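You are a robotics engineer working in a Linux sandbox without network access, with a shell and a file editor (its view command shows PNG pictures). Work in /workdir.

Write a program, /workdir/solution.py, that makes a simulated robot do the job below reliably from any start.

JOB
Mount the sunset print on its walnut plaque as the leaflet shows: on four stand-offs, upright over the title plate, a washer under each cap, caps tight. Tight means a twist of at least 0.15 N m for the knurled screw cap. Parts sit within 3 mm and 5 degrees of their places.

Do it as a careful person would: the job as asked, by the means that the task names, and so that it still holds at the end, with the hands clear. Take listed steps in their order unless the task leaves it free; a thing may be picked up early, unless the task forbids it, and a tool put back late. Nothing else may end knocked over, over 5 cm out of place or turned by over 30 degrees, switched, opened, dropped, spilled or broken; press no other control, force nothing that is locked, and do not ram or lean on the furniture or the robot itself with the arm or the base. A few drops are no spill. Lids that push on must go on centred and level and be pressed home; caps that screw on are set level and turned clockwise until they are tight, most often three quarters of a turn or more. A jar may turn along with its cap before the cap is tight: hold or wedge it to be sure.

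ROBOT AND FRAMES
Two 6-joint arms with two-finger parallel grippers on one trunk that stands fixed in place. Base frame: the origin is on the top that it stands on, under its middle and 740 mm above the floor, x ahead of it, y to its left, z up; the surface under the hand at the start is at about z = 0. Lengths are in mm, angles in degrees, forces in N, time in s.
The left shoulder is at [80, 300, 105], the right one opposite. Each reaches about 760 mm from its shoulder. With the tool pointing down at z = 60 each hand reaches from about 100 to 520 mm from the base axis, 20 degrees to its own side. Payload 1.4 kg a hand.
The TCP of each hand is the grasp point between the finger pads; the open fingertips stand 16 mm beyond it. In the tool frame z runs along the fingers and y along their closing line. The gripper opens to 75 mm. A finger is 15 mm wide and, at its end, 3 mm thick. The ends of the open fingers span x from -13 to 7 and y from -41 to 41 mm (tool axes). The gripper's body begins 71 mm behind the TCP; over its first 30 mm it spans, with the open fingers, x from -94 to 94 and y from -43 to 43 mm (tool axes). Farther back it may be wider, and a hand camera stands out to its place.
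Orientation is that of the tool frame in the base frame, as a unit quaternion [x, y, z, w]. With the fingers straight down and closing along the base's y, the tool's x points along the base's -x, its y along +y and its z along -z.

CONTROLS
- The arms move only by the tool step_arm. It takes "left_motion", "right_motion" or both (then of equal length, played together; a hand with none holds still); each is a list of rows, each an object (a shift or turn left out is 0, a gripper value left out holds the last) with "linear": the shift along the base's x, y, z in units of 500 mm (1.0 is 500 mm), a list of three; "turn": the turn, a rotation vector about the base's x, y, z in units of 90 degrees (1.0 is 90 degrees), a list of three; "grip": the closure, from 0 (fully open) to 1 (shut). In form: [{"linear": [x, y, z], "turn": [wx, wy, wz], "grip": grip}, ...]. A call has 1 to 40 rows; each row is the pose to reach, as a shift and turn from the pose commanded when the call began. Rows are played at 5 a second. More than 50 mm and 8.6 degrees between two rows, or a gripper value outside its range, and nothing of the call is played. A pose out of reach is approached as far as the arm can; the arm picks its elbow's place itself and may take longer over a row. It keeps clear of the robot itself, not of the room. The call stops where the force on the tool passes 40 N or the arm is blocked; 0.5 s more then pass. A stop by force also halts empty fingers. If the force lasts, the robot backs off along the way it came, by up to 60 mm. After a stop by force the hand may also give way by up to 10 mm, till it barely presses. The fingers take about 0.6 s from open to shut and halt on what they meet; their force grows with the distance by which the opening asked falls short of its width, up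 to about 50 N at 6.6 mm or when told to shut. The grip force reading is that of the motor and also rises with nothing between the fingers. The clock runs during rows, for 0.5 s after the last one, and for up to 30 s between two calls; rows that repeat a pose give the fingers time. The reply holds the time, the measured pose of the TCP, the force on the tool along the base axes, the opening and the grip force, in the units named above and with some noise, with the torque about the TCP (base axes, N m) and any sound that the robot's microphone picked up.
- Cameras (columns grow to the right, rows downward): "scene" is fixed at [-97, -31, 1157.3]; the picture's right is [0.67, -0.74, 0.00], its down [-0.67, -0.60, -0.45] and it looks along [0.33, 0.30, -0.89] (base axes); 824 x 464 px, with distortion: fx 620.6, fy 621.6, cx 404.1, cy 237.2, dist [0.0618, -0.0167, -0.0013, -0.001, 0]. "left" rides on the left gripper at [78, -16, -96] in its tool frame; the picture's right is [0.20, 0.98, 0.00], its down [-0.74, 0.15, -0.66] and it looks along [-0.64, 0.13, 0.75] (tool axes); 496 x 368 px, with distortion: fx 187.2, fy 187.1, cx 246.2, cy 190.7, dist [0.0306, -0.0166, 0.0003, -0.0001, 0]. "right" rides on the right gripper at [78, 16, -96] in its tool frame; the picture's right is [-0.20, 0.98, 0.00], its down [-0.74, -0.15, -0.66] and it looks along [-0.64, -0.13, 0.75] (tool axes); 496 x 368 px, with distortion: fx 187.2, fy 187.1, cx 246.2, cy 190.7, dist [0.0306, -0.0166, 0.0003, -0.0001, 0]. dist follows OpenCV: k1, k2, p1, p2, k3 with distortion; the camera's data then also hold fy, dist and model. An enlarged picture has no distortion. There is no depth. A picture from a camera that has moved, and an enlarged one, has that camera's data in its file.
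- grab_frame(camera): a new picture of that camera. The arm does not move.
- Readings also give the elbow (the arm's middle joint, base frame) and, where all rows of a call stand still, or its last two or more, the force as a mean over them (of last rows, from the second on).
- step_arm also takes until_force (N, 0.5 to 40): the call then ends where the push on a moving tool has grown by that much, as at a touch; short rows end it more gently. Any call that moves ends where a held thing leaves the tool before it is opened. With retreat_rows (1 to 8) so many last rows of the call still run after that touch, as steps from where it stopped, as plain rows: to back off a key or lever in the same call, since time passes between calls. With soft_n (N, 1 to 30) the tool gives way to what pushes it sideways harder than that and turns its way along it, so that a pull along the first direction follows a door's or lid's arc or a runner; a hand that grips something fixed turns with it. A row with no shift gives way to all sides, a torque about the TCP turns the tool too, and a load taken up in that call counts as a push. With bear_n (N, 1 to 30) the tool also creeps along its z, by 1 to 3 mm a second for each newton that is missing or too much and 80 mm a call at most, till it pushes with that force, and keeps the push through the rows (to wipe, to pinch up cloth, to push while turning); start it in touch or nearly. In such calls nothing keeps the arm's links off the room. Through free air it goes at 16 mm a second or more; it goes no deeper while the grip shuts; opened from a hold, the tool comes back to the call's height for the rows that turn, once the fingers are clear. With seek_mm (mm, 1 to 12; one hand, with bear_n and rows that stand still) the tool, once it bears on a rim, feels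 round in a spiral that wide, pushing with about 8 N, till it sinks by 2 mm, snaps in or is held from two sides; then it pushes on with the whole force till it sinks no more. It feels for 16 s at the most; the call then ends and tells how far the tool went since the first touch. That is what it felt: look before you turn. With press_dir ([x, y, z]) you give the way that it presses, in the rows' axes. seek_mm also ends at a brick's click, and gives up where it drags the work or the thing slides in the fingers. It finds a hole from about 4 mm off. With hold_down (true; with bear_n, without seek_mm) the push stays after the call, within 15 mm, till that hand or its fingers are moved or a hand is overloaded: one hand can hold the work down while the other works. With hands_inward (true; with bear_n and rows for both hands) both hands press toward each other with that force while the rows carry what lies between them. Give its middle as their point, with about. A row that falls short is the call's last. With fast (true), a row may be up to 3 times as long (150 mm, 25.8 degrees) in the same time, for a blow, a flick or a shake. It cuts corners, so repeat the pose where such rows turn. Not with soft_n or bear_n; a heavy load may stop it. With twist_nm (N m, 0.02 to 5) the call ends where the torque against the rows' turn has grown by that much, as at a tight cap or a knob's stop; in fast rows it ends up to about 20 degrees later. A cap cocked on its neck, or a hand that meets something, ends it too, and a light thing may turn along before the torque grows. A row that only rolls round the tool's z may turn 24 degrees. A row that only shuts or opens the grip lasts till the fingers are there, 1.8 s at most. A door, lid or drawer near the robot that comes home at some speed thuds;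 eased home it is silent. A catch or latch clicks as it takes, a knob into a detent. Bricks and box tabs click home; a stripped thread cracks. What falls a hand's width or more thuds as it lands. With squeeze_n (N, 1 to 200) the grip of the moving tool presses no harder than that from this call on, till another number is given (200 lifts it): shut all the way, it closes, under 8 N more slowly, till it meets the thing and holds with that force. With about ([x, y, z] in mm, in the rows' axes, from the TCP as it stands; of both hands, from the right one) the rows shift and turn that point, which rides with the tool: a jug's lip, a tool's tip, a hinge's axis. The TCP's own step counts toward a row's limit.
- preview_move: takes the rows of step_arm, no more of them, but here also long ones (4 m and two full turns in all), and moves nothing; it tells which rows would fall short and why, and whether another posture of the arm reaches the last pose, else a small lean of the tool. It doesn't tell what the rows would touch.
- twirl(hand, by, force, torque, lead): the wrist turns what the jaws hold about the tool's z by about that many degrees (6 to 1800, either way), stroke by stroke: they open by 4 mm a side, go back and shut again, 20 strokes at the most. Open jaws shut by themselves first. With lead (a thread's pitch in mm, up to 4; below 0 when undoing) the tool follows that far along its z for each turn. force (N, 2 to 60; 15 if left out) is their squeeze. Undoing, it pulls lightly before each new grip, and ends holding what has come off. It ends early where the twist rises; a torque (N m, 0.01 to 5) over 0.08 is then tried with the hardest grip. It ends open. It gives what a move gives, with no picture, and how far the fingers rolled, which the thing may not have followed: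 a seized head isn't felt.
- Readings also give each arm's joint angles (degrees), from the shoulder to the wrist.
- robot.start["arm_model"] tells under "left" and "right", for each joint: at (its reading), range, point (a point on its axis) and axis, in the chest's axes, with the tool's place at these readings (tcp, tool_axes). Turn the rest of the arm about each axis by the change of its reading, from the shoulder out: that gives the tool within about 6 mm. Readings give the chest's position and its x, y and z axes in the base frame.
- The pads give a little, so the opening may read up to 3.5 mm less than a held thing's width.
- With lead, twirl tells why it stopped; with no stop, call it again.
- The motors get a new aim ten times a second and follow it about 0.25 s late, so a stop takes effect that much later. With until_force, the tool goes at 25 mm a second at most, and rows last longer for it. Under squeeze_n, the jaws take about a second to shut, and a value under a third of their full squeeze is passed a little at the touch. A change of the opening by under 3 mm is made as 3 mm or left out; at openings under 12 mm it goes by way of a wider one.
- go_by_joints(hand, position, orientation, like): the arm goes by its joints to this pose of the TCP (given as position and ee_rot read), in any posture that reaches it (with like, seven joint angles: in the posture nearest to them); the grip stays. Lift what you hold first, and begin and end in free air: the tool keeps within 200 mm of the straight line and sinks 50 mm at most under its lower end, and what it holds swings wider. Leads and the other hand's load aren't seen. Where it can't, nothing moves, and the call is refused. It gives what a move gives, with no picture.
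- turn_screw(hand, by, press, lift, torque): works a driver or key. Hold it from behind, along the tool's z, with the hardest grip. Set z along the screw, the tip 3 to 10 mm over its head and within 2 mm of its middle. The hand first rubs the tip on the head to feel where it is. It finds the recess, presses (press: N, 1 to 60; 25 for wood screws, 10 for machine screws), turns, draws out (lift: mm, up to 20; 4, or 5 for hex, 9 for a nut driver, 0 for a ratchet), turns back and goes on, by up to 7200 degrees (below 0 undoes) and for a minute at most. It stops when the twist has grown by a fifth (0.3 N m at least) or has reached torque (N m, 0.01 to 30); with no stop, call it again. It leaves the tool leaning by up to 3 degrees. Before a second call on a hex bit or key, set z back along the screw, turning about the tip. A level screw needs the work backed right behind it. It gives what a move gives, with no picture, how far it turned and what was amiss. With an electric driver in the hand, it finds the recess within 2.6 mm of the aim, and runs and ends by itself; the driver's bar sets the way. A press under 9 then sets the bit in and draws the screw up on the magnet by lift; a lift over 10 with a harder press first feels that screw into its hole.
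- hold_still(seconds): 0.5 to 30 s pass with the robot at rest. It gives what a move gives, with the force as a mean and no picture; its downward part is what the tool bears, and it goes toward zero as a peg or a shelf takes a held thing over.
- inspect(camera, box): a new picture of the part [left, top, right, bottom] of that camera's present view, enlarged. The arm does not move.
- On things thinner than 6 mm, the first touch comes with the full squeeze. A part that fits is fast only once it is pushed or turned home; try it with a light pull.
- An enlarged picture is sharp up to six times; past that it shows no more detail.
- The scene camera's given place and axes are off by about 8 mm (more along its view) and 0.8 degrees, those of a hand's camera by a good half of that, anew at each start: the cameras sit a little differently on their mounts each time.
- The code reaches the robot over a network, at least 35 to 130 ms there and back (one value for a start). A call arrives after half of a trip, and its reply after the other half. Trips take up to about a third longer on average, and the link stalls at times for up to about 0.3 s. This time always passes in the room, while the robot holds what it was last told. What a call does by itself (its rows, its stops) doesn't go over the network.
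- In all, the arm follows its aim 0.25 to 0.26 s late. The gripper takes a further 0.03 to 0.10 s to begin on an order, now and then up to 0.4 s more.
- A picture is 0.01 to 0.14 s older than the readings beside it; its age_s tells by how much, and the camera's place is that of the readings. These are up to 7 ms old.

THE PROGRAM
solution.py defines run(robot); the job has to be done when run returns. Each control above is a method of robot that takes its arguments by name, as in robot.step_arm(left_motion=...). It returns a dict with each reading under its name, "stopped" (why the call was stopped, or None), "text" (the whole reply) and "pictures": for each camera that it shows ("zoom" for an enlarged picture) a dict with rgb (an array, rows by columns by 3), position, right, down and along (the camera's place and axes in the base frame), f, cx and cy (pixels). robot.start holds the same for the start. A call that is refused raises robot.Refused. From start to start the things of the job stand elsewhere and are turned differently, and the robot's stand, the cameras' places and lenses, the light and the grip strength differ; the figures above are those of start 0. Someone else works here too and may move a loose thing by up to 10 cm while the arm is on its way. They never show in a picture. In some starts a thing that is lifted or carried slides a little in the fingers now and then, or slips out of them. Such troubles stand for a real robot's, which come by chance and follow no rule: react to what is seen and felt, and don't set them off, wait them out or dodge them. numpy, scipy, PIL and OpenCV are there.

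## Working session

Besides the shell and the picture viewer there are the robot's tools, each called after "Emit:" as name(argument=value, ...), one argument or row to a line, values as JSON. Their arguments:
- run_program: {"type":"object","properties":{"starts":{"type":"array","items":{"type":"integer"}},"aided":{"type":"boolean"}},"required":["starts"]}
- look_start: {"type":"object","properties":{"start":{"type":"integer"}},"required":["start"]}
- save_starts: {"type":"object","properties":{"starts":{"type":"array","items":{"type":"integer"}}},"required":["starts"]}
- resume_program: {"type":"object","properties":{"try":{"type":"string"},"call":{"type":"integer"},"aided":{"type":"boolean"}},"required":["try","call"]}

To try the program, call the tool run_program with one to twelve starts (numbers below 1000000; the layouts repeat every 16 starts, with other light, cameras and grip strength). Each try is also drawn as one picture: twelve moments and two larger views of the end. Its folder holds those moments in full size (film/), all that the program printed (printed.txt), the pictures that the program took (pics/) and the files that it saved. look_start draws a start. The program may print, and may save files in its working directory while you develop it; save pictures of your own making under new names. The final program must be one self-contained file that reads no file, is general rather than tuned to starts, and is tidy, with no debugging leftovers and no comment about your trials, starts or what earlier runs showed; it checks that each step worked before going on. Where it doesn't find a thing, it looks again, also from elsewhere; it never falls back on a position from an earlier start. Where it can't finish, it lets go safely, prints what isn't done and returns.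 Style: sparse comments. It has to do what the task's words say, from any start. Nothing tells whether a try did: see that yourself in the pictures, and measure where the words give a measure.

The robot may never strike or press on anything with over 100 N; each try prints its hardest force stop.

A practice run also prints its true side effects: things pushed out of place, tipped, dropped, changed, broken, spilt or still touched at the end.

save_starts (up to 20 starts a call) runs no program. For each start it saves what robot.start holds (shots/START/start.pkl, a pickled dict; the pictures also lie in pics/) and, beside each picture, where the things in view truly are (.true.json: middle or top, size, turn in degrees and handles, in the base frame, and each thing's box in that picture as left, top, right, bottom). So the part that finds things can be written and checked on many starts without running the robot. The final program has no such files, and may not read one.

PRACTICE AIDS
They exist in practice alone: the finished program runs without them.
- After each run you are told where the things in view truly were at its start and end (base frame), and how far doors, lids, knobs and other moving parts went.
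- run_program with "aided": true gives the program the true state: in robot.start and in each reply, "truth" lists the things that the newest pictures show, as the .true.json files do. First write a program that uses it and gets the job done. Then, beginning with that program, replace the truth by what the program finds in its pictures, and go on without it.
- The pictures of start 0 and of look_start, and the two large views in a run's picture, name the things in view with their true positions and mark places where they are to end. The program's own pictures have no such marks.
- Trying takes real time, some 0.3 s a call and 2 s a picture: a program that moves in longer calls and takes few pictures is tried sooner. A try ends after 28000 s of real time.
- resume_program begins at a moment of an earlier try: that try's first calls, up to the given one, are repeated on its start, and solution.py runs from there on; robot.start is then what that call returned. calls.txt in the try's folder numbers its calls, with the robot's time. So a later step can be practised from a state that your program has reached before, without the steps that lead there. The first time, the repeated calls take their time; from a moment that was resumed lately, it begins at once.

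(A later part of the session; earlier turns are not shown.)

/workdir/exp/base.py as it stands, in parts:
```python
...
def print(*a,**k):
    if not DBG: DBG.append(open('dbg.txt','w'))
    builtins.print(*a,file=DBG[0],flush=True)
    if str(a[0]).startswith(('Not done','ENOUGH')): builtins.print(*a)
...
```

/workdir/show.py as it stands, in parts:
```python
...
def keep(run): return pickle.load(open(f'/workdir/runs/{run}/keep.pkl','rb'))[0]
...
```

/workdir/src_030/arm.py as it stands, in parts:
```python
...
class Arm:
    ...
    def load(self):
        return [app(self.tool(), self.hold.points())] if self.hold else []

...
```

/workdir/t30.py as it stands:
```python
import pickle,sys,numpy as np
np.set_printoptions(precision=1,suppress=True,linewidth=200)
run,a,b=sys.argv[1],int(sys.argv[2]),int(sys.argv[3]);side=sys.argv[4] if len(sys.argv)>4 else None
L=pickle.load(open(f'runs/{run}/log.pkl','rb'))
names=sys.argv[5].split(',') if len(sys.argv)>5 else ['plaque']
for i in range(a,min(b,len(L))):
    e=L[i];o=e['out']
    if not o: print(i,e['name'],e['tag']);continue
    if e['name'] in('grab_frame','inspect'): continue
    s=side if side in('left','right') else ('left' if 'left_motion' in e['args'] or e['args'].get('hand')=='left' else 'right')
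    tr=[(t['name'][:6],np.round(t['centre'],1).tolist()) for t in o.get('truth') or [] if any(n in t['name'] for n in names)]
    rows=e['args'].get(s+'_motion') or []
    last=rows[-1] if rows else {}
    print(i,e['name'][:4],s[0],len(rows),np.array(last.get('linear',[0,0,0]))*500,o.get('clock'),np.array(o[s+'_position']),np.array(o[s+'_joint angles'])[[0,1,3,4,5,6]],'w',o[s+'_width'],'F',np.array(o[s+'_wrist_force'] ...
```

```bash
cd /workdir && awk '/== Hardware call 217/{f=1} f' runs/031_start129/dbg.txt | cut -c1-170 | grep -vE "^    (held|miss|plaque)" | head -70; ls runs/031_start129/ck_*Hardware* | tr '\n' ' '; grep -m1 "  parts" runs/031_start129/dbg.txt; python3 t30.py 031_start129 0 540 x "hardware,washer" | awk '{print $1, $NF, $(NF-1), $(NF-2)}' | awk 'BEGIN{p=""}{k=$2 $3 $4; if(k!=p) print; p=k}' | head -30
```

```text
== Hardware call 217 cpu 42 real 6.8
pick washer left [264.47 187.62  18.5 ] 1.5 of 4
  sought anew 8.0 [ 7.97 -8.86  0.    0.    0.   -3.12]
  seen washer 0.88 [13.36 -6.79 -7.37] [0.01 0.01 1.  ]
SETBACK a part cannot be grasped ['step', 'pick']
pick washer left [263.42  83.58  18.5 ] 2.4 of 4
  seen washer 0.94 [ 7.36 -7.55 -6.88] [0.01 0.01 1.  ]
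SETBACK a part cannot be grasped ['step', 'pick']
pick washer left [263.42  31.71  18.5 ] 1.8 of 4
  seen washer 0.96 [ 5.78 -5.35 -0.68] [0.01 0.   1.  ]
  shut 19.7 [-1.27  0.49 -1.36  0.25  0.12 -0.16] [-0.6 -2.5  4.1]
seat 1 75 -0.5
  dip 2.7 [ 0.55 -0.93  2.5 ] [ 0.22  1.    0.54 -0.59  0.72  0.54] [ 0.4 -1.7  1.9]
  dip 2.7 [ 0.48 -0.86  2.61] [ 0.22  0.97  0.46 -0.51  0.72  0.54] [ 1.2 -0.8  2.2]
  dip 2.6 [-0.35 -0.98  2.41] [-0.22  0.87 -1.03  0.53  0.8  -0.38] [-3.  -0.1 -1. ]
  dip 2.6 [-0.51 -1.    2.56] [-0.21  0.95 -1.    0.55  0.72 -0.37] [-2.2 -0.5 -1. ]
  dip 0.5 [ 0.87 -1.78  0.11] [-0.03  1.78  0.51 -0.77  0.79 -0.75] [-2.4  0.9  5.9]
  dip -1.2 [-2.18 -0.74 -1.32] [-0.01  1.33 -0.53 -0.8   0.79 -0.45] [-2.8 -0.8  2.7]
  dip 2.6 [0.29 0.34 2.31] [ 0.    0.83  0.33 -0.38  0.89 -0.38] [-0.1  0.9  0.4]
  check 0.79 54 z 41.8 [-0.46  0.04  0.28 -0.05  0.32  0.  ]
pick washer left [275.33 132.1   18.5 ] 2.1 of 3
  seen washer 0.93 [-1.18  0.59 -0.2 ] [-0. -0.  1.]
  seen washer 0.93 [-0.02 -0.01 -0.09] [-0. -0.  1.]
  seen washer 0.93 [ 0.15 -0.2   0.01] [-0. -0.  1.]
  shut 19.4 [-0.27 -1.13  0.48 -0.09 -0.09 -0.27] [0.6 1.3 3.3]
seat 0 330 -0.2
  dip 7.0 [0.96 0.66 5.6 ] [-0.07  0.5   0.57 -0.4  -0.6   0.74] [0.8 0.2 1.2]
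  check 0.85 58 z 41.6 [ 0.07 -1.45  0.13  0.37  0.33 -0.  ]
search 1
SETBACK no washer can be seen and reached ['step', 'pick']
pick washer left [270.79  76.03  11.62] 5.5 of 2
  seen washer 0.92 [1.97 5.36 6.48] [-0.01  0.01  1.  ]
  shut 19.4 [-0.82 -0.24 -0.49  0.12  0.18 -0.05] [-0.7 -0.8  4. ]
seat 2 90 -0.8
  dip 6.4 [0.73 0.08 6.5 ] [-0.22  0.61  0.54 -0.46  0.72 -0.51] [-0.6  0.8  0.9]
  check 0.84 57 z 40.7 [-1.12 -0.8  -0.84 -0.63  0.04  0.  ]
search 2
SETBACK no washer can be seen and reached ['step', 'pick']
search 3
SETBACK no washer can be seen and reached ['step', 'pick']
search 4
SETBACK no washer can be seen and reached ['step', 'pick']
search 5
SETBACK no washer can be seen and reached ['step', 'pick']
search 6
SETBACK no washer can be seen and reached ['step', 'pick']
search 7
SETBACK no washer can be seen and reached ['step', 'pick']
search 8
SETBACK no washer can be seen and reached ['step', 'pick']
search 9
SETBACK no washer can be seen and reached ['step', 'pick']
Not done: the washers, the caps (no washer can be seen and reached).
END 538 17.4 min cpu 114
runs/031_start129/ck_102_Hardware.pkl runs/031_start129/ck_103_Hardware.pkl runs/031_start129/ck_106_Hardware.pkl runs/031_start129/ck_109_Hardware.pkl runs/031_start129/ck_112_Hardware.pkl runs/031_start129/ck_124_Hardware.pkl runs/031_start129/ck_134_Hardware.pkl runs/031_start129/ck_147_Hardware.pkl runs/031_start129/ck_160_Hardware.pkl runs/031_start129/ck_161_Hardware.pkl runs/031_start129/ck_164_Hardware.pkl runs/031_start129/ck_167_Hardware.pkl runs/031_start129/ck_217_Hardware.pkl runs/031_start129/ck_220_Hardware.pkl runs/031_start129/ck_223_Hardware.pkl runs/031_start129/ck_230_Hardware.pkl runs/031_start129/ck_23_Hardware.pkl runs/031_start129/ck_299_Hardware.pkl runs/031_start129/ck_300_Hardware.pkl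 runs/031_start129/ck_313_Hardware.pkl runs/031_start129/ck_325_Hardware.pkl runs/031_start129/ck_326_Hardware.pkl runs/031_start129/ck_32_Hardware.pkl runs/031_start129/ck_351_Hardware.pkl runs/031_start129/ck_359_Hardware.pkl runs/031_start129/ck_371_Hardware.pkl runs/031_start129/ck_372_Hardware.pkl runs/031_start129/ck_389_Hardware.pkl runs/031_start129/ck_411_Hardware.pkl runs/031_start129/ck_433_Hardware.pkl runs/031_start129/ck_451_Hardware.pkl runs/031_start129/ck_473_Hardware.pkl runs/031_start129/ck_495_Hardware.pkl runs/031_start129/ck_513_Hardware.pkl runs/031_start129/ck_53_Hardware.pkl runs/031_start129/ck_54_Hardware.pkl runs/031_start129/ck_64_Hardware.pkl runs/031_start129/ck_77_Hardware.pkl runs/031_start129/ck_78_Hardware.pkl runs/031_start129/ck_90_Hardware.pkl   parts [('b', 180, 163, 1.8), ('c', 455, 333, 0.9), ('w', 263, 135, 2.2), ('w', 264, 188, 2.1), ('c', 425, 184, 1.0), ('c', 437, 79, 1.9), ('b', 533, 183, 0.7), ('w', 263, 84, 1.7), ('c', 292, -125, 0.2), ('b', 348, 97, 1.5), ('c', 367, 23, 1.4), ('w', 263, 32, 1.1), ('c', 198, -8, 0.9)] wall 976
0 19.0])] 32.0, [265.0,
3 10.0])] 110.0, [323.0,
7 19.0])] 32.0, [265.0,
14 10.0])] 110.0, [323.0,
18 19.0])] 32.0, [265.0,
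24 10.0])] 110.0, [323.0,
65 19.0])] 32.0, [265.0,
79 10.0])] 110.0, [323.0,
91 19.0])] 32.0, [265.0,
104 10.0])] 110.0, [323.0,
130 10.0])] 110.0, [324.0,
132 10.0])] 109.0, [324.0,
133 10.0])] 104.0, [332.0,
162 19.0])] 29.0, [270.0,
165 10.0])] 104.0, [332.0,
168 19.0])] 29.0, [270.0,
182 10.0])] 104.0, [332.0,
212 19.0])] 29.0, [270.0,
214 10.0])] 104.0, [332.0,
314 42.0])] 297.0, [267.0,
327 10.0])] 104.0, [332.0,
333 42.0])] 297.0, [267.0,
346 10.0])] 104.0, [332.0,
348 42.0])] 297.0, [267.0,
353 10.0])] 104.0, [332.0,
377 42.0])] 297.0, [267.0,
384 10.0])] 104.0, [332.0,
386 42.0])] 297.0, [267.0,
391 10.0])] 104.0, [332.0,
397 42.0])] 297.0, [267.0,
```

View /workdir/runs/031_start129/film.png

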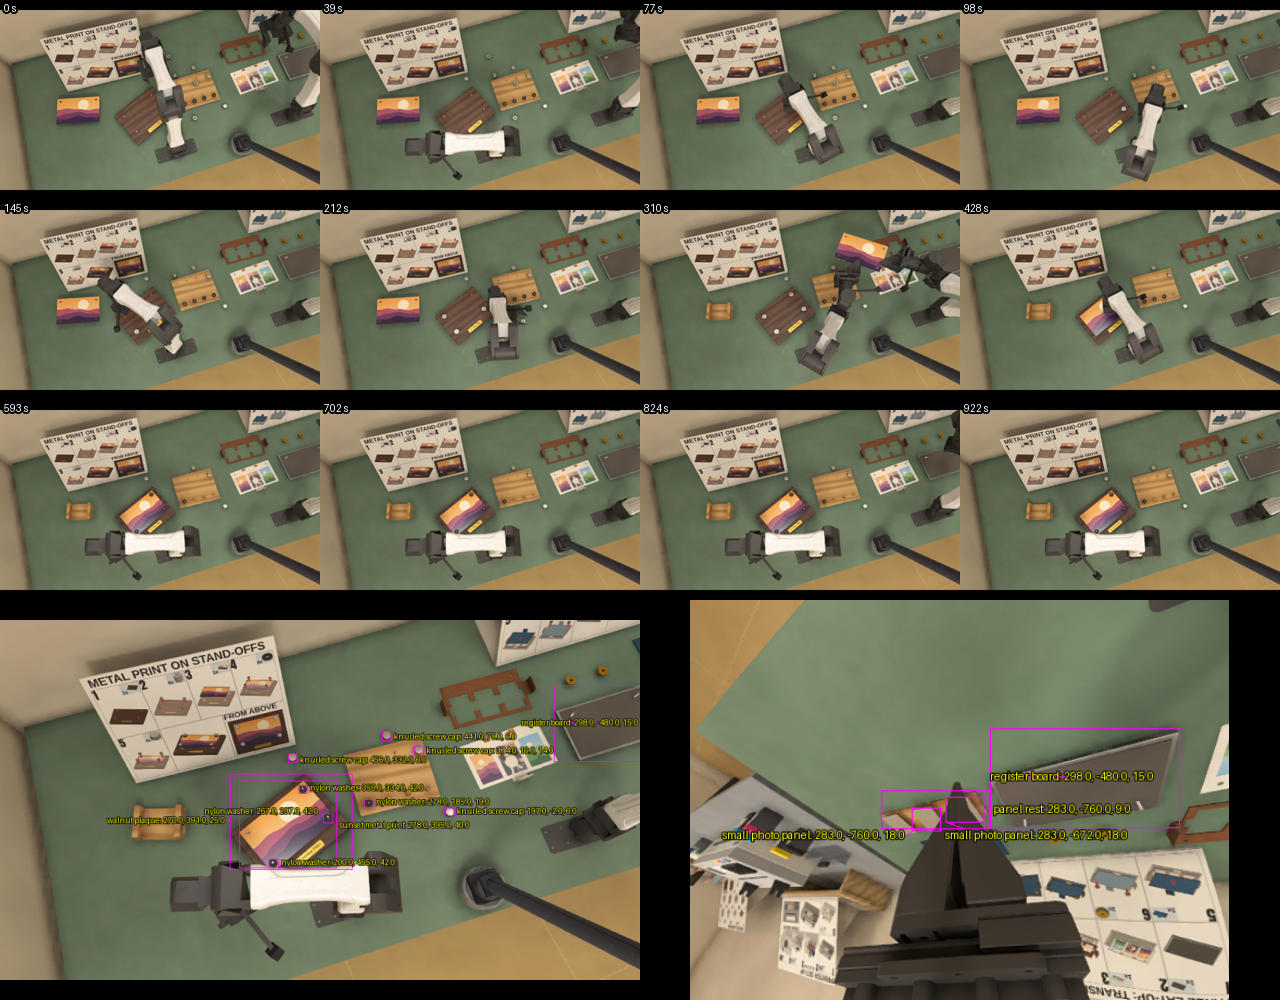

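```bash
cd /workdir && ls runs/030_start114/pics/*.png | wc -l; ls runs/030_start114/film; cat tile.py; awk '{print $1,$2,$4}' runs/030_start114/calls.txt | sed -n '330,620p' | awk '{printf "%s:%s:%s ", $1,$2,substr($3,1,4)} END{print ""}' | fold -w 220; ls runs/030_start114/pics/*.png | xargs -n1 basename | sed -n '150,400p' | tr '\n' ' ' | sed 's/.png//g' | fold -w 220
```

```text
337
00_0s.png
01_46s.png
02_94s.png
03_152s.png
04_259s.png
05_415s.png
06_579s.png
07_764s.png
08_944s.png
09_1175s.png
10_1452s.png
11_1706s.png
import sys,cv2,numpy as np
def tile(ims,cols,out,w=None,labels=None):
    h0=max(i.shape[0] for i in ims);w0=max(i.shape[1] for i in ims)
    rows=(len(ims)+cols-1)//cols
    S=np.zeros((rows*h0,cols*w0,3),np.uint8)
    for k,i in enumerate(ims):
        y,x=k//cols*h0,k%cols*w0
        S[y:y+i.shape[0],x:x+i.shape[1]]=i
        if labels: cv2.putText(S,str(labels[k]),(x+4,y+16),0,.5,(0,255,255),1,cv2.LINE_AA)
    if w and S.shape[1]>w: S=cv2.resize(S,None,fx=w/S.shape[1],fy=w/S.shape[1],interpolation=cv2.INTER_AREA)
    cv2.imwrite(out,S)
if __name__=='__main__':
    f=sys.argv[2:]
    tile([cv2.imread(x) for x in f],int(sys.argv[1]),'/workdir/v/a.png',1700,[x.split('/')[-1][:-4] for x in f])
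330:615.7:step 331:621.1:step 332:621.2:insp 333:626.9:step 334:627.0:grab 335:628.1:hold 336:628.2:grab 337:630.1:step 338:631.3:step 339:632.5:step 340:633.7:step 341:635.2:step 342:636.6:step 343:639.8:step 344:641.6:
step 345:643.6:step 346:651.6:step 347:658.6:step 348:658.7:insp 349:663.0:step 350:663.1:grab 351:664.8:step 352:666.0:step 353:667.2:step 354:667.3:grab 355:668.8:step 356:668.9:grab 357:671.0:step 358:672.4:step 359:6
72.5:grab 360:674.5:step 361:678.3:step 362:678.4:insp 363:682.3:step 364:682.4:grab 365:682.6:insp 366:684.7:step 367:685.9:step 368:687.1:step 369:688.5:step 370:689.7:step 371:692.1:step 372:694.4:step 373:698.5:step 
374:698.6:grab 375:698.7:insp 376:700.3:step 377:702.1:step 378:703.9:step 379:705.8:step 380:707.6:step 381:709.4:step 382:709.5:grab 383:709.6:insp 384:711.7:step 385:713.5:step 386:713.6:grab 387:713.7:insp 388:715.0:
step 389:715.2:grab 390:715.3:insp 391:716.8:step 392:718.8:step 393:718.9:insp 394:724.7:step 395:728.5:step 396:728.6:grab 397:728.8:insp 398:730.9:step 399:731.0:grab 400:731.2:insp 401:733.2:step 402:734.8:step 403:7
37.2:step 404:739.1:step 405:742.2:step 406:742.3:grab 407:742.4:insp 408:744.0:step 409:745.2:step 410:746.4:step 411:748.2:step 412:750.0:step 413:751.8:step 414:751.9:grab 415:752.0:insp 416:753.5:step 417:753.6:grab 
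418:754.7:hold 419:754.8:grab 420:754.9:insp 421:756.2:step 422:756.3:grab 423:756.5:insp 424:758.0:step 425:759.8:step 426:759.9:insp 427:763.6:step 428:763.7:grab 429:763.8:insp 430:765.8:step 431:765.9:grab 432:766.0:
insp 433:768.0:step 434:769.6:step 435:772.0:step 436:773.8:step 437:778.5:step 438:778.6:grab 439:778.7:insp 440:780.3:step 441:782.1:step 442:783.9:step 443:784.0:grab 444:784.1:insp 445:786.1:step 446:786.2:grab 447:7
86.3:insp 448:787.8:step 449:787.9:grab 450:788.0:insp 451:789.1:hold 452:789.3:insp 453:790.6:step 454:790.7:grab 455:790.8:insp 456:792.4:step 457:794.6:step 458:794.7:insp 459:798.5:step 460:798.6:grab 461:798.8:insp 
462:801.4:step 463:801.5:grab 464:801.7:insp 465:802.8:hold 466:802.9:insp 467:804.8:step 468:805.0:grab 469:805.1:insp 470:807.2:step 471:808.6:step 472:811.1:step 473:812.9:step 474:816.9:step 475:817.0:grab 476:817.2:
insp 477:818.8:step 478:820.6:step 479:822.4:step 480:824.3:step 481:826.1:step 482:826.2:grab 483:826.3:insp 484:828.3:step 485:830.1:step 486:831.9:step 487:833.7:step 488:835.6:step 489:836.8:step 490:838.6:step 491:8
38.7:grab 492:838.8:insp 493:840.2:step 494:840.3:grab 495:840.4:insp 496:842.0:step 497:844.6:step 498:844.7:insp 499:847.2:step 500:847.3:grab 501:847.5:insp 502:849.7:step 503:849.8:grab 504:849.9:insp 505:852.9:step 
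506:853.0:grab 507:853.1:insp 508:858.3:step 509:858.4:grab 510:858.6:insp 511:861.5:step 512:861.6:grab 513:861.8:insp 514:864.5:step 515:866.1:step 516:868.5:step 517:870.4:step 518:872.6:step 519:872.7:grab 520:872.8:
insp 521:874.4:step 522:876.2:step 523:878.1:step 524:879.9:step 525:881.7:step 526:883.5:step 527:885.3:step 528:885.4:grab 529:885.5:insp 530:887.5:step 531:889.3:step 532:891.2:step 533:893.0:step 534:894.8:step 535:8
94.9:grab 536:895.0:insp 537:896.4:step 538:896.5:grab 539:896.6:insp 540:897.9:step 541:898.0:grab 542:898.1:insp 543:899.7:step 544:901.5:step 545:904.4:step 546:904.5:grab 547:904.7:insp 548:906.4:step 549:907.6:step 
550:909.1:step 551:909.2:grab 552:909.3:insp 553:911.6:step 554:915.9:step 555:917.3:step 556:921.5:step 557:922.7:step 558:925.1:step 559:929.8:step 560:931.2:step 561:935.4:step 562:936.6:step 563:939.0:step 564:944.1:
step 565:945.5:step 566:949.7:step 567:950.7:step 568:952.9:step 569:958.0:step 570:959.4:step 571:963.6:step 572:963.7:grab 573:963.8:insp 574:965.2:step 575:966.4:step 576:968.6:step 577:973.3:step 578:974.7:step 579:9
78.9:step 580:980.1:step 581:981.9:step 582:991.2:step 583:992.6:step 584:996.8:step 585:998.0:step 586:999.8:step 587:1009.1:step 588:1010.5:step 589:1014.7:step 590:1015.9:step 591:1017.8:step 592:1021.0:step 593:1022.
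0:step 594:1023.4:step 595:1024.8:step 596:1026.4:step 597:1028.0:step 598:1029.7:step 599:1031.1:step 600:1031.9:go_b 601:1034.3:step 602:1034.4:grab 603:1034.5:insp 604:1036.3:step 605:1043.8:step 606:1051.3:step 607:1
051.4:grab 608:1051.6:insp 609:1054.0:step 610:1054.1:grab 611:1054.3:insp 612:1056.8:step 613:1056.9:grab 614:1057.1:insp 615:1059.6:step 616:1060.8:step 617:1062.0:step 618:1063.2:step 619:1064.4:step 620:1065.7:step 
441_zoom 445_right 446_zoom 448_right 449_zoom 455_right 456_zoom 463_right 464_zoom 466_right 468_right 469_zoom 471_right 472_zoom 475_zoom 478_right 479_zoom 481_right 482_zoom 488_right 489_zoom 493_right 494_zoom 49
6_right 497_zoom 499_right 500_zoom 502_zoom 504_right 505_zoom 508_zoom 510_right 511_zoom 513_right 514_zoom 516_zoom 519_right 520_zoom 526_right 527_zoom 533_right 534_zoom 542_right 543_zoom 545_right 546_zoom 549_z
oom 552_right 553_zoom 555_right 556_zoom 558_right 559_zoom 561_right 562_zoom 564_right 565_zoom 571_right 572_zoom 580_right 581_zoom 588_right 589_zoom 591_right 592_zoom 594_right 595_zoom 599_right 600_zoom 604_rig
ht 605_zoom 626_right 627_zoom 657_right 658_zoom 663_left 664_zoom 666_left 667_zoom 669_left 670_zoom 685_left 686_zoom 696_left 697_zoom 700_left 701_zoom 703_left 704_zoom 709_left 710_zoom 721_left 722_zoom 743_left
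 744_zoom 773_left 774_zoom 778_right 779_zoom 794_right 795_zoom 808_right 809_zoom 812_left 814_left 815_zoom 817_left 819_left 821_left 823_left 825_left 826_zoom 828_left 830_left 832_left 834_left 836_left 840_right
 842_right 844_right 846_right 848_right 851_left 853_left 855_left 857_left 859_left 862_right 864_right 866_right 868_right 870_right 873_left 875_left 878_left 880_left 883_right 885_right 887_right 889_right 892_left
 894_left 896_left 898_left 900_left 903_right 905_right 907_right 909_right 911_right 915_left 917_left 919_left 921_left 923_left 926_right 928_right 930_right 932_right 934_right 937_left 939_left 941_left 943_left 94
6_right 948_right 950_right 952_right 956_left 958_left 960_left 962_left 964_left 967_right 969_right 971_right 973_right 975_right 978_left 980_left 982_left 984_left 986_left 989_right 991_right 993_right 995_right 99
8_right 
```

View /workdir/runs/030_start114/film.png

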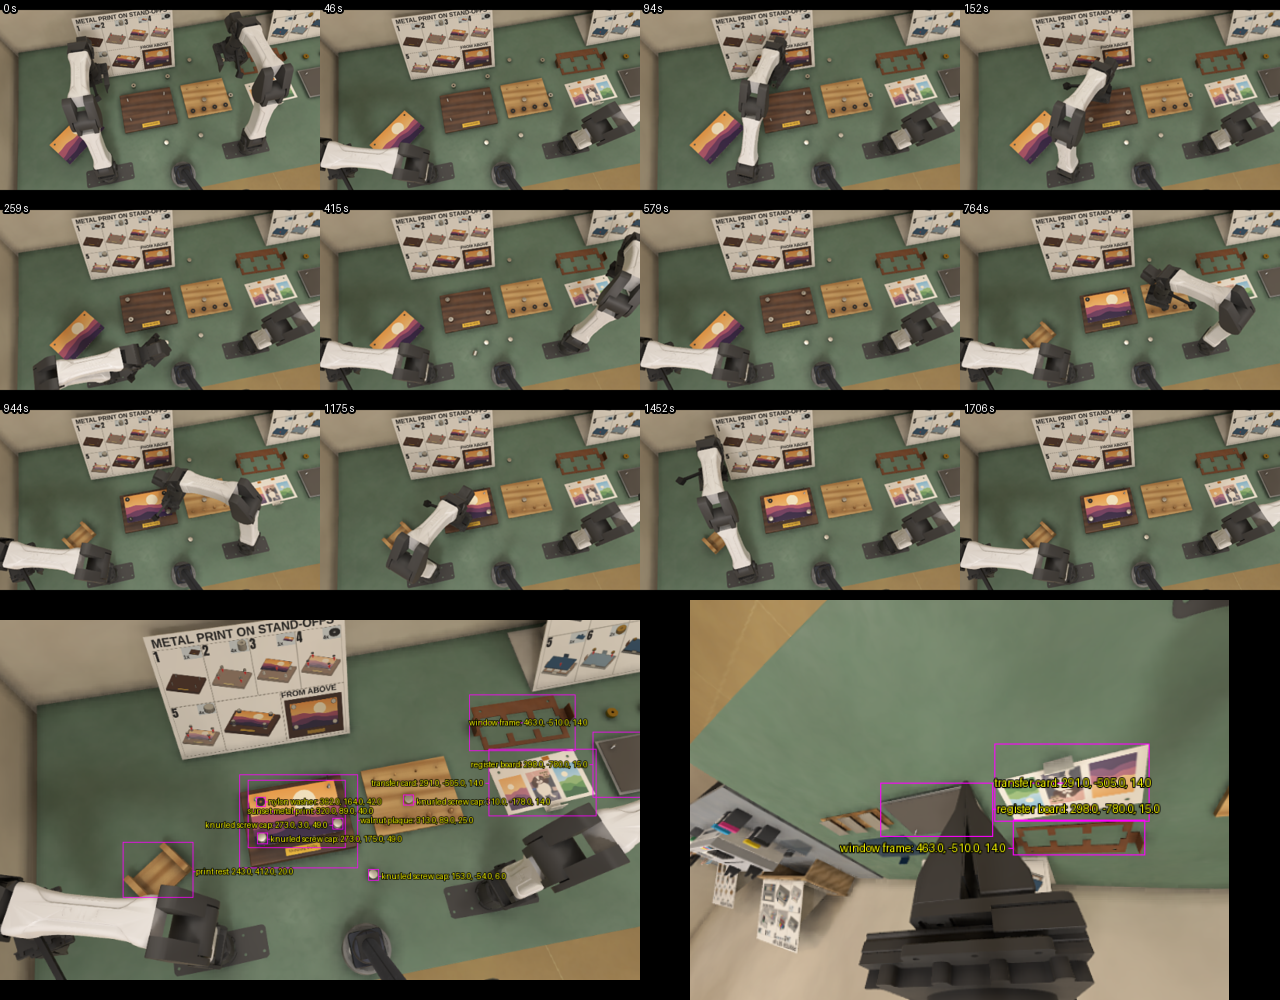

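```bash
cd /workdir && P=runs/030_start114/pics; python3 tile.py 4 $P/545_right.png $P/552_right.png $P/555_right.png $P/558_right.png $P/571_right.png $P/580_right.png $P/588_right.png $P/591_right.png $P/594_right.png $P/599_right.png $P/604_right.png $P/626_right.png $P/657_right.png $P/663_left.png $P/685_left.png $P/696_left.png
```

```text
(no output)
```

View /workdir/v/a.png

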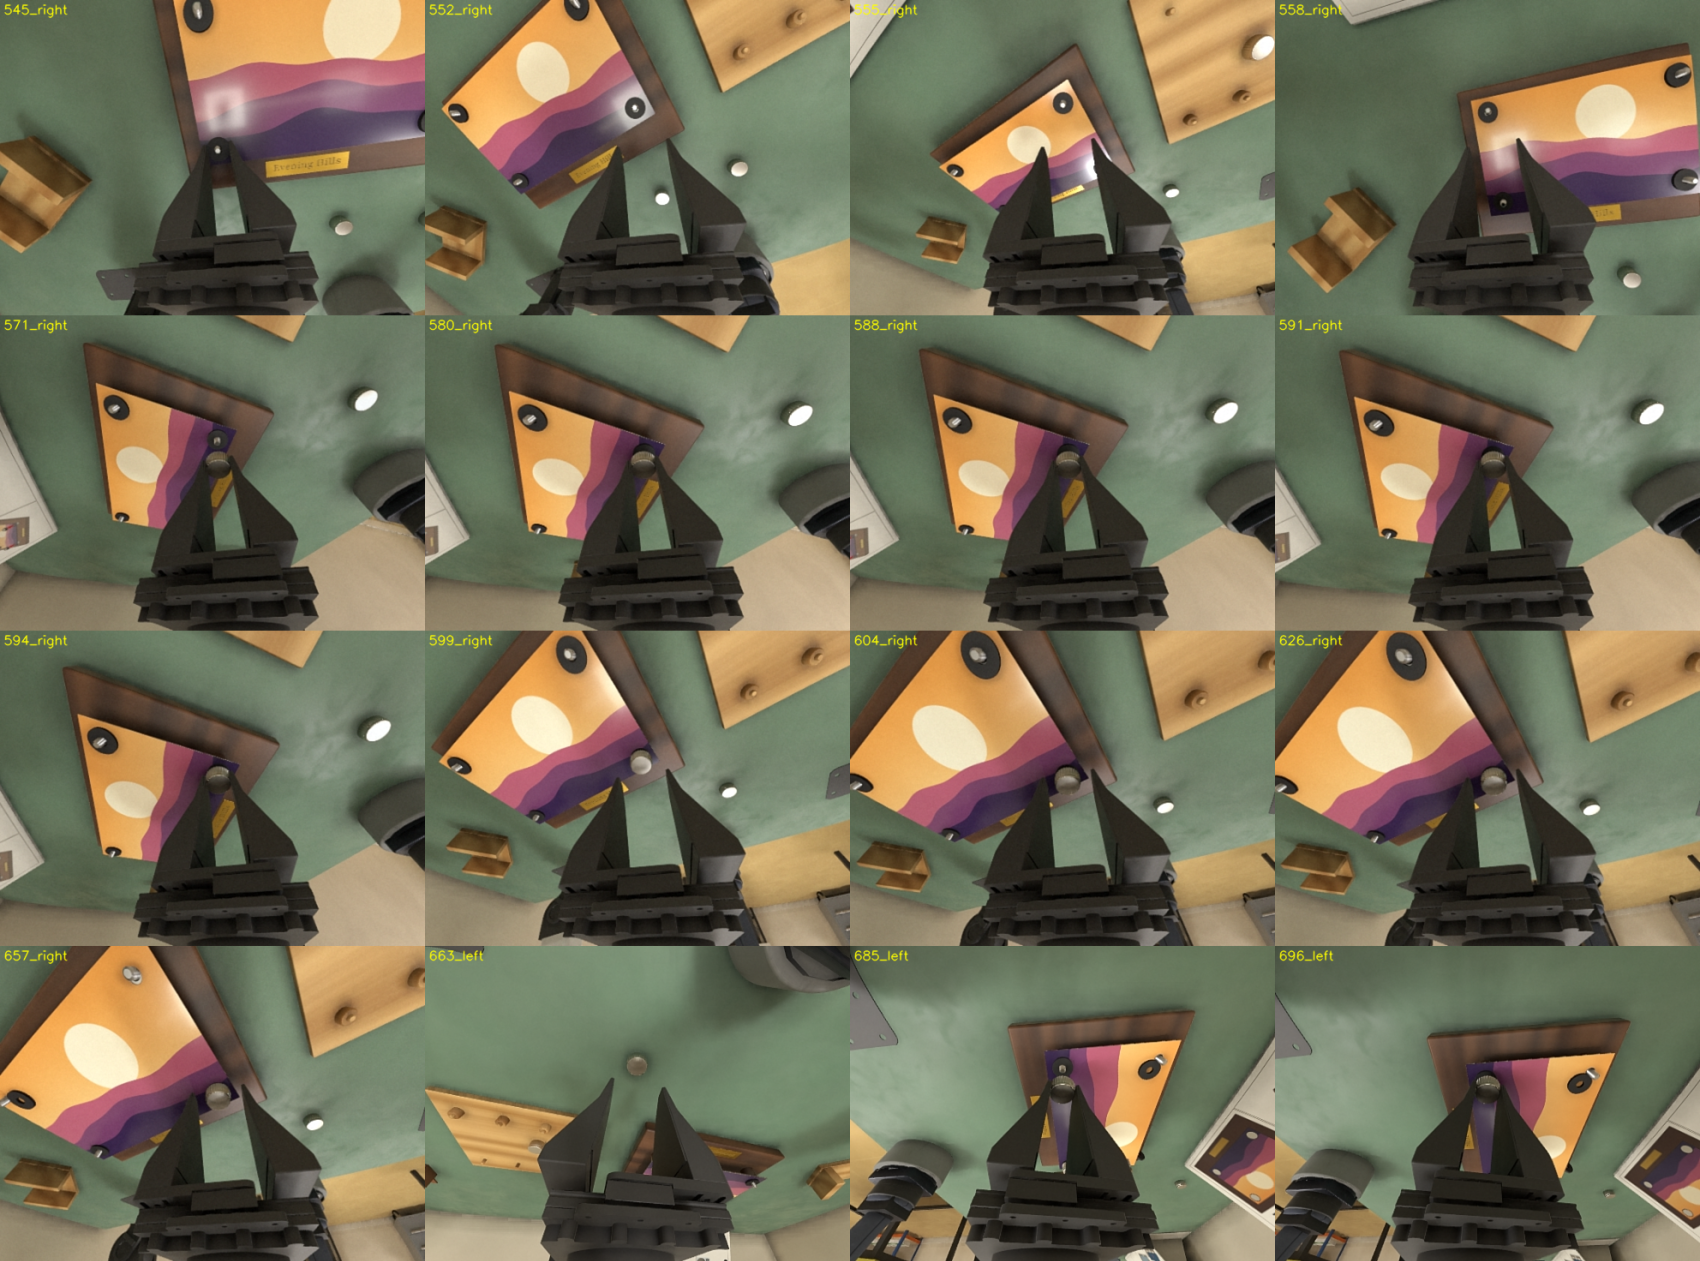

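```bash
cd /workdir && cat > t31.py <<'E'
import pickle,sys,glob,numpy as np
np.set_printoptions(precision=0,suppress=True,linewidth=200)
rows=[]
for d in sorted(sum((glob.glob(f'runs/{r}_start*') for r in sys.argv[1:]),[])):
    try: L=pickle.load(open(d+'/log.pkl','rb'));K=pickle.load(open(d+'/keep.pkl','rb'))[0]
    except Exception as e: continue
    groups=[]
    for k in K:
        if k['tag']!='sight': 
            if k['tag'] in('examine','check'): groups.append(None)
            continue
        key=(k['kind'],k['k'])
        if groups and groups[-1] and groups[-1][0]==key: groups[-1][1].append(k)
        else: groups.append((key,[k]))
    for g in filter(None,groups):
        (kind,kk),ks=g
        a,b=ks[0]['call'],ks[-1]['call']
        side=L[a-1]['args'].get('camera')
        c=ks[min(1,len(ks)-1)]['call']
        o=L[c]['out']
        if side+'_joint angles' not in o:
            o=next(L[i]['out'] for i in range(c,0,-1) if L[i]['out'] and side+'_joint angles' in L[i]['out'])
        q=np.array(o[side+'_joint angles'])[[0,1,3,4,5,6]]
        steps=sum(L[i]['name']=='step_arm' for i in range(a,b))
        rows.append((d[5:],kind,kk,side,q,steps,len(ks)))
pickle.dump(rows,open('seats.pkl','wb'))
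Q=np.array([r[4] for r in rows]);S=np.array([r[5] for r in rows]);N=np.array([r[6] for r in rows])
print(len(rows),'mean steps',S.mean())
for j,edges in ((2,(0,35,45,55,65,80,100,120,180)),(3,(-90,30,50,60,70,75,78,81,100)),(4,(0,40,60,75,85,95,105,120,140,180))):
    for lo,hi in zip(edges,edges[1:]):
        m=(Q[:,j]>=lo)&(Q[:,j]<hi)
        if m.any(): print('joint',j,lo,hi,'n',m.sum(),'steps med %.0f mean %.1f max %d'%(np.median(S[m]),S[m].mean(),S[m].max()),'sights %.1f'%N[m].mean(),'>35: %.2f'%(S[m]>35).mean())
for r in sorted(rows,key=lambda r:-r[5])[:32]: print(*r)
E
python3 t31.py 026 027 029 031; cat src/kin.py | sed -n 60,133p
```

```text
def inv(T):
    return pose(T[:3, :3].T, -T[:3, :3].T @ T[:3, 3])


def app(T, P):
    return np.asarray(P, float) @ T[:3, :3].T + T[:3, 3]


def shifted(T, d):
    return pose(T[:3, :3], T[:3, 3] + d)


def heading(v):
    return math.degrees(math.atan2(v[1], v[0]))


def down(yaw, lean=0.):
    """Fingers down, the camera looking toward yaw; lean swings the fingertips that way."""
    return rz(yaw) @ ry(180. - lean)


def facing(T):
    """The yaw of a tool pose whose fingers point down."""
    return heading(np.cross(T[:3, 1], UP))


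class Chain:
    """Kinematics of one arm. Angles: base, shoulder, elbow, wrist pitch, wrist yaw, roll."""
    SHOULDER, UPPER, FORE, DROP, WRIST = 20., 264., 245., 60., 74.
    HAND = vec(-44., 0., -166.3)

    def __init__(self, side, model, chest_z):
        self.sign = 1. if side == 'right' else -1.
        self.base = vec(*model['point'][0][:2], chest_z)
        lim = np.array([self.angles(r) for r in np.array(model['range']).T])
        self.lo, self.hi = lim.min(0), lim.max(0)

    def angles(self, j):
        return vec(self.sign * j[0], j[1], j[3], j[4], self.sign * (90. - j[5]), self.sign * j[6])

    def frames(self, q):
        R = rz(q[0])
        out = [pose(R, self.base)]
        for step, turn in (((self.SHOULDER, 0, 0), ry(q[1])), ((0, 0, self.UPPER), ry(q[2] - 90.)),
                           ((self.FORE, 0, self.DROP), ry(q[3])), ((self.WRIST, 0, 0), rz(q[4])),
                           ((0, 0, 0), rx(q[5]))):
            out.append(out[-1] @ pose(turn, step))
        return out + [out[-1] @ pose(ry(90.)) @ pose(p=-self.HAND)]

    def fk(self, q):
        return self.frames(q)[-1]

    def ik(self, T):
        w = app(T, self.HAND) - self.base
        a1 = heading(w)
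        M = rz(-a1) @ T[:3, :3] @ ry(-90.)
        a5 = math.degrees(math.asin(np.clip(M[1, 0], -1, 1)))
        pitch = math.degrees(math.atan2(-M[2, 0], M[0, 0]))
        a6 = math.degrees(math.atan2(-M[1, 2], M[1, 1]))
        r = math.hypot(w[0], w[1]) - self.SHOULDER - self.WRIST * math.cos(math.radians(pitch))
        h = w[2] + self.WRIST * math.sin(math.radians(pitch))
        d, fore = math.hypot(r, h), math.hypot(self.FORE, self.DROP)
        if not abs(self.UPPER - fore) + 1 < d < self.UPPER + fore - .01:
            return None
        a2 = math.degrees(math.atan2(r, h) - math.acos((self.UPPER ** 2 + d * d - fore ** 2) / (2 * self.UPPER * d)))
        bend = 180. - math.degrees(math.acos((self.UPPER ** 2 + fore ** 2 - d * d) / (2 * self.UPPER * fore)))
        a3 = bend + math.degrees(math.atan2(self.DROP, self.FORE))
        return vec(a1, a2, a3, wrap(pitch - a2 - a3 + 90.), a5, a6)

    def room(self, q):
        """Degrees left to the nearest joint limit or to the stretched elbow."""
        if q is None:
            return -99.
        return min((q - self.lo).min(), (self.hi - q).min(), (q[2] - 22.) / 2)Traceback (most recent call last):
  File "/workdir/t31.py", line 21, in <module>
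    if side+'_joint angles' not in o:
       ~~~~^~~~~~~~~~~~~~~~
TypeError: unsupported operand type(s) for +: 'NoneType' and 'str'
```

```bash
cd /workdir && grep -hE -B5 -A1 "held back" runs/031_start143/dbg.txt runs/02[5-9]_start*/dbg.txt | cut -c1-150 | head -40; echo; for r in runs/02[679]_start* runs/031_start*; do [ -f $r/dbg.txt ] && echo $(basename $r) $(( ${r##*start} % 16 )) $(grep -m1 "print plan" $r/dbg.txt) $(grep -m2 "^  off" $r/dbg.txt | tail -1); done | sort -k2 -n; python3 t30.py 031_start111 246 266 right plaque,print | cut -c1-260
```

```text
== Mounting call 173 cpu 18 real 4.3
print plan ('r', 2, -20, -15, 1) 8.2
  print seen [(np.float64(0.93), 139), (np.float64(0.93), 100)] [-0.65 -0.27  0.    0.    0.    0.04]
  off [-0.86  0.95  0.42]
  off [3.08 1.97 5.65]
SETBACK the hand is held back ['step', 'take']
  regard left 4.9 [-112. -108.  213.]

026_start64 0 print plan ('l', 1, 28, 0, 1) 3.1 off [-0.66 0.01 0.42]
027_start80 0 print plan ('l', 1, 28, -15, 1) 4.0 off [-0.96 -0.19 0.71]
029_start96 0 print plan ('l', 1, 0, 0, 1) 4.5 off [-1.35 0.86 -0.27]
026_start65 1 print plan ('l', 1, 0, 15, 1) 4.5 off [-1.44 0.26 1.3 ]
027_start81 1 print plan ('l', 1, 0, 0, 1) 5.6 off [-0.94 0.47 0.97]
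029_start97 1 print plan ('l', 1, 0, 15, 1) 4.3 off [-0.75 0.22 -0.26]
031_start113 1 print plan ('l', 1, 0, 15, 1) 4.6 off [0.03 0.5 1.22]
031_start129 1 print plan ('l', 1, 0, 15, 1) 5.1 off [-0.96 0.54 1.31]
031_start145 1 print plan ('l', 1, 0, 15, 1) 4.8 off [-0.26 -1.18 0.8 ]
027_start82 2 print plan ('r', 2, 0, -30, 1) 6.5 off [-0.44 0.62 -0.51]
029_start98 2 print plan ('r', 2, 0, -30, 1) 6.4 off [-0.16 0.28 1.93]
031_start114 2 print plan ('r', 2, 0, -30, 1) 6.6 off [-0.33 -0.08 1.03]
031_start130 2 print plan ('r', 2, 0, -30, 1) 6.2 off [ 0.47 -1.31 -0.24]
031_start146 2 print plan ('r', 2, 0, -30, 1) 5.8 off [-1.29 -0.04 0.24]
026_start67 3 print plan ('l', 2, 0, 0, 1) 9.9 off [0.63 0.18 1.22]
027_start83 3 print plan ('l', 2, 0, 0, 1) 10.0 off [-1.07 -0.77 -1.01]
029_start99 3 print plan ('l', 2, 0, 0, 1) 9.6 off [ 0.4 -0.37 -0.11]
026_start68 4 print plan ('r', 2, 0, 0, 1) 5.7 off [-0.33 0.79 1.76]
027_start84 4 print plan ('r', 2, 0, 0, 1) 5.5 off [ 0.03 -0.85 1.6 ]
029_start100 4 print plan ('r', 2, 0, 0, 1) 5.3 off [ 0.94 -0.4 1.57]
026_start69 5 print plan ('l', 1, -55, -15, -1) 7.0 off [ 0.13 -0.27 -0.5 ]
027_start85 5 print plan ('l', 1, -28, -15, -1) 6.4 off [-0.91 -0.31 -0.04]
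029_start101 5 print plan ('l', 1, -28, -15, -1) 6.9 off [-1.03 0.84 -0.29]
026_start70 6 print plan ('l', 1, 0, 30, 1) 2.8 off [-0.38 -0.56 0.01]
027_start86 6 print plan ('l', 1, 0, 30, 1) 3.1 off [-1.4 0.04 -0.77]
029_start102 6 print plan ('l', 1, 28, 30, 1) 2.0 off [-1.23 -0.01 -0.22]
031_start118 6 print plan ('l', 1, 0, 30, 1) 3.1 off [-0.79 -0.31 0.09]
031_start134 6 print plan ('l', 1, 0, 30, 1) 2.5 off [-0.69 -0.43 -0.35]
031_start150 6 print plan ('l', 1, 0, 30, 1) 3.5 off [-0.61 -0.33 -0.41]
027_start87 7 print plan ('l', 2, -20, -30, -1) 6.0 off [ 0.72 -1.25 -1.14]
029_start103 7 print plan ('l', 1, 55, -15, 1) 6.1 off [ 0.09 0.18 -0.42]
026_start72 8 print plan ('l', 1, -28, 30, 1) 6.5 off [-1.6 0.39 -0.2 ]
029_start104 8 print plan ('l', 1, -28, 15, 1) 6.3 off [-1.13 -0. 0.11]
026_start73 9 print plan ('l', 2, 0, 15, -1) 6.7 off [ 1.13 -0.41 -0.44]
029_start105 9 print plan ('l', 2, 0, 15, -1) 6.8 off [-0.25 -0.83 -0.34]
026_start74 10 print plan ('l', 1, 0, 0, 1) 4.6 off [-1.36 -0.63 0.17]
029_start106 10 print plan ('l', 1, 0, 0, 1) 3.9 off [-1.61 -0.35 0.48]
026_start75 11 print plan ('l', 2, -40, 30, -1) 8.3 off [ 1. -0.31 0.94]
027_start91 11 print plan ('l', 2, -40, 30, -1) 8.5 off [ 0.27 -0.48 1.4 ]
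029_start107 11 print plan ('l', 2, -40, 30, -1) 11.1 off [ 0.26 -1.12 0.66]
027_start92 12 print plan ('l', 1, 0, 0, 1) 8.9 off [-1.16 -0.06 0.95]
027_start93 13 print plan ('l', 1, 0, -15, 1) 5.5 off [-1.12 -0.78 0. ]
026_start78 14 print plan ('l', 2, 0, -15, 1) 7.1 off [ 0.66 -0.57 1.23]
027_start94 14 print plan ('l', 1, 0, 15, 1) 7.3 off [-0.76 -0.46 0.82]
026_start79 15 print plan ('r', 2, -20, -15, 1) 7.9 off [1.72 0.81 3.21]
031_start111 15 print plan ('r', 2, -20, -15, 1) 8.7 off [2.46 0.89 4.06]
031_start127 15 print plan ('r', 2, -20, -15, 1) 8.3 off [1.67 1.82 3.63]
031_start143 15 print plan ('r', 2, -20, -15, 1) 8.2 off [3.08 1.97 5.65]
247 step r 0 [0 0 0] 363.1 [  84.7 -541.5  192. ] [-75.5 -10.5  98.7  80.6  89.6 -59.7] w 39.8 F [ 0.3 -1.2  1.1] [('walnut', [293.0, 110.0, 25.0]), ('sunset', [245.0, 374.0, 41.0]), ('print ', [245.0, 374.0, 20.0])]
248 step r 40 [210.8 785.8 -89.2] 371.7 [295.4 240.7 107. ] [58.3 32.9 94.2 -9.2 74.1 66.4] w 20.9 F [-1.3 -2.5  1.2] [('walnut', [293.0, 110.0, 25.0]), ('sunset', [245.0, 374.0, 41.0]), ('print ', [245.0, 374.0, 20.0])]
249 step r 4 [-30.3  17.4  -0.3] 373.1 [267.4 259.1 110.3] [ 61.4  33.8  94.  -11.8  73.8  69.9] w 20.9 F [ 0.5 -1.9  1. ] [('walnut', [293.0, 110.0, 25.0]), ('sunset', [245.0, 374.0, 41.0]), ('print ', [245.0, 374.0, 20.0])]
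250 step r 7 [0. 0. 0.] 375.4 [267.5 260.1 111.4] [ 61.4  33.8  94.  -12.1  73.8  70.2] w 0.0 F [-0.5 -1.5  0.2] [('walnut', [293.0, 110.0, 25.0]), ('sunset', [245.0, 374.0, 41.0]), ('print ', [245.0, 374.0, 20.0])]
251 step r 3 [0. 0. 0.] 376.8 [267.4 260.2 111.6] [ 61.4  33.9  94.  -12.2  73.8  70.2] w 22.0 F [-1.4 -1.8  1.7] [('walnut', [293.0, 110.0, 25.0]), ('sunset', [245.0, 374.0, 41.0]), ('print ', [245.0, 374.0, 20.0])]
254 step r 7 [  3.3 -12.1 -56.6] 379.0 [267.3 255.2  62.4] [ 61.2  38.1  99.  -20.8  73.8  70.4] w 22.0 F [-0.3 -0.2  1.7] [('walnut', [293.0, 110.0, 25.0]), ('sunset', [245.0, 374.0, 41.0]), ('print ', [245.0, 374.0, 20.0])]
255 step r 3 [ 4.8  8.6 15.5] 380.1 [268.  255.3  63.9] [ 61.1  38.1  99.  -21.1  73.8  70.5] w 22.0 F [-2.  -3.6  0.8] [('walnut', [293.0, 110.0, 25.0]), ('sunset', [245.0, 374.0, 41.0]), ('print ', [245.0, 374.0, 20.0])]
256 step r 3 [ -3.1  -4.6 -10.4] 381.3 [267.  255.5  62.5] [ 61.1  38.3  99.  -21.1  73.2  70.6] w 22.0 F [-2.1 -2.8  1.4] [('walnut', [293.0, 110.0, 25.0]), ('sunset', [245.0, 374.0, 41.0]), ('print ', [245.0, 374.0, 20.0])]
257 step r 3 [ 0.1 -0.6 -1.1] 382.5 [266.3 254.4  59.9] [ 61.   38.4  98.9 -20.5  73.2  70.3] w 22.0 F [-2.7 -4.4  0.7] [('walnut', [293.0, 110.0, 25.0]), ('sunset', [245.0, 374.0, 41.0]), ('print ', [245.0, 374.0, 20.0])]
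258 step r 6 [-9.4 33.1  0.1] 384.3 [264.  284.8  64.8] [ 63.   42.6  90.7 -17.5  74.9  71.5] w 21.8 F [-2.2 -5.7  1.7] [('walnut', [294.0, 114.0, 25.0]), ('sunset', [245.0, 374.0, 41.0]), ('print ', [245.0, 374.0, 20.0])]
259 step r 3 [-0.  -0.  -0.4] 385.4 [264.4 285.5  64.7] [ 63.   42.8  90.5 -17.6  74.9  71.5] w 21.8 F [-1.6 -3.9  1.5] [('walnut', [294.0, 114.0, 25.0]), ('sunset', [245.0, 374.0, 41.0]), ('print ', [245.0, 374.0, 20.0])]
260 step r 3 [ 0.3 -0.3 -0.6] 386.6 [264.6 285.8  64.6] [ 63.   42.9  90.4 -17.5  75.1  71.5] w 22.0 F [-2.4 -4.4  0.8] [('walnut', [294.0, 114.0, 25.0]), ('sunset', [245.0, 374.0, 41.0]), ('print ', [245.0, 374.0, 20.0])]
261 step r 3 [-0.1 -0.2 -0.3] 387.8 [264.7 285.9  64.5] [ 63.1  42.9  90.4 -17.5  75.1  71.5] w 22.0 F [-1.6 -4.5  1.9] [('walnut', [294.0, 114.0, 25.0]), ('sunset', [245.0, 374.0, 41.0]), ('print ', [245.0, 374.0, 20.0])]
262 step r 3 [-0.1 -0.2 -0.3] 388.9 [264.8 286.   64.4] [ 63.1  42.9  90.3 -17.5  75.2  71.5] w 22.0 F [-1.9 -5.5  1.2] [('walnut', [294.0, 114.0, 25.0]), ('sunset', [245.0, 374.0, 41.0]), ('print ', [245.0, 374.0, 20.0])]
263 step r 3 [ -4.5  -9.2 -16.5] 390.1 [264.2 286.2  63.8] [ 63.1  42.9  90.4 -17.6  75.3  71.6] w 21.7 F [1.8 1.3 3.2] [('walnut', [294.0, 114.0, 25.0]), ('sunset', [245.0, 374.0, 41.0]), ('print ', [245.0, 374.0, 20.0])]
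264 step r 3 [0. 0. 0.] 391.3 [264.2 286.3  63.8] [ 63.2  42.9  90.5 -17.7  75.4  71.6] w 21.7 F [1.6 1.4 4.3] [('walnut', [294.0, 114.0, 25.0]), ('sunset', [245.0, 374.0, 41.0]), ('print ', [245.0, 374.0, 20.0])]
265 step r 8 [ 13.5 -25.   48.4] 393.5 [266.1 255.1  62.7] [ 61.2  38.1  99.3 -21.4  73.5  70.3] w 22.0 F [ 1.3  4.8 -1.5] [('walnut', [294.0, 114.0, 25.0]), ('sunset', [245.0, 374.0, 41.0]), ('print ', [245.0, 374.0, 20.0])]
```

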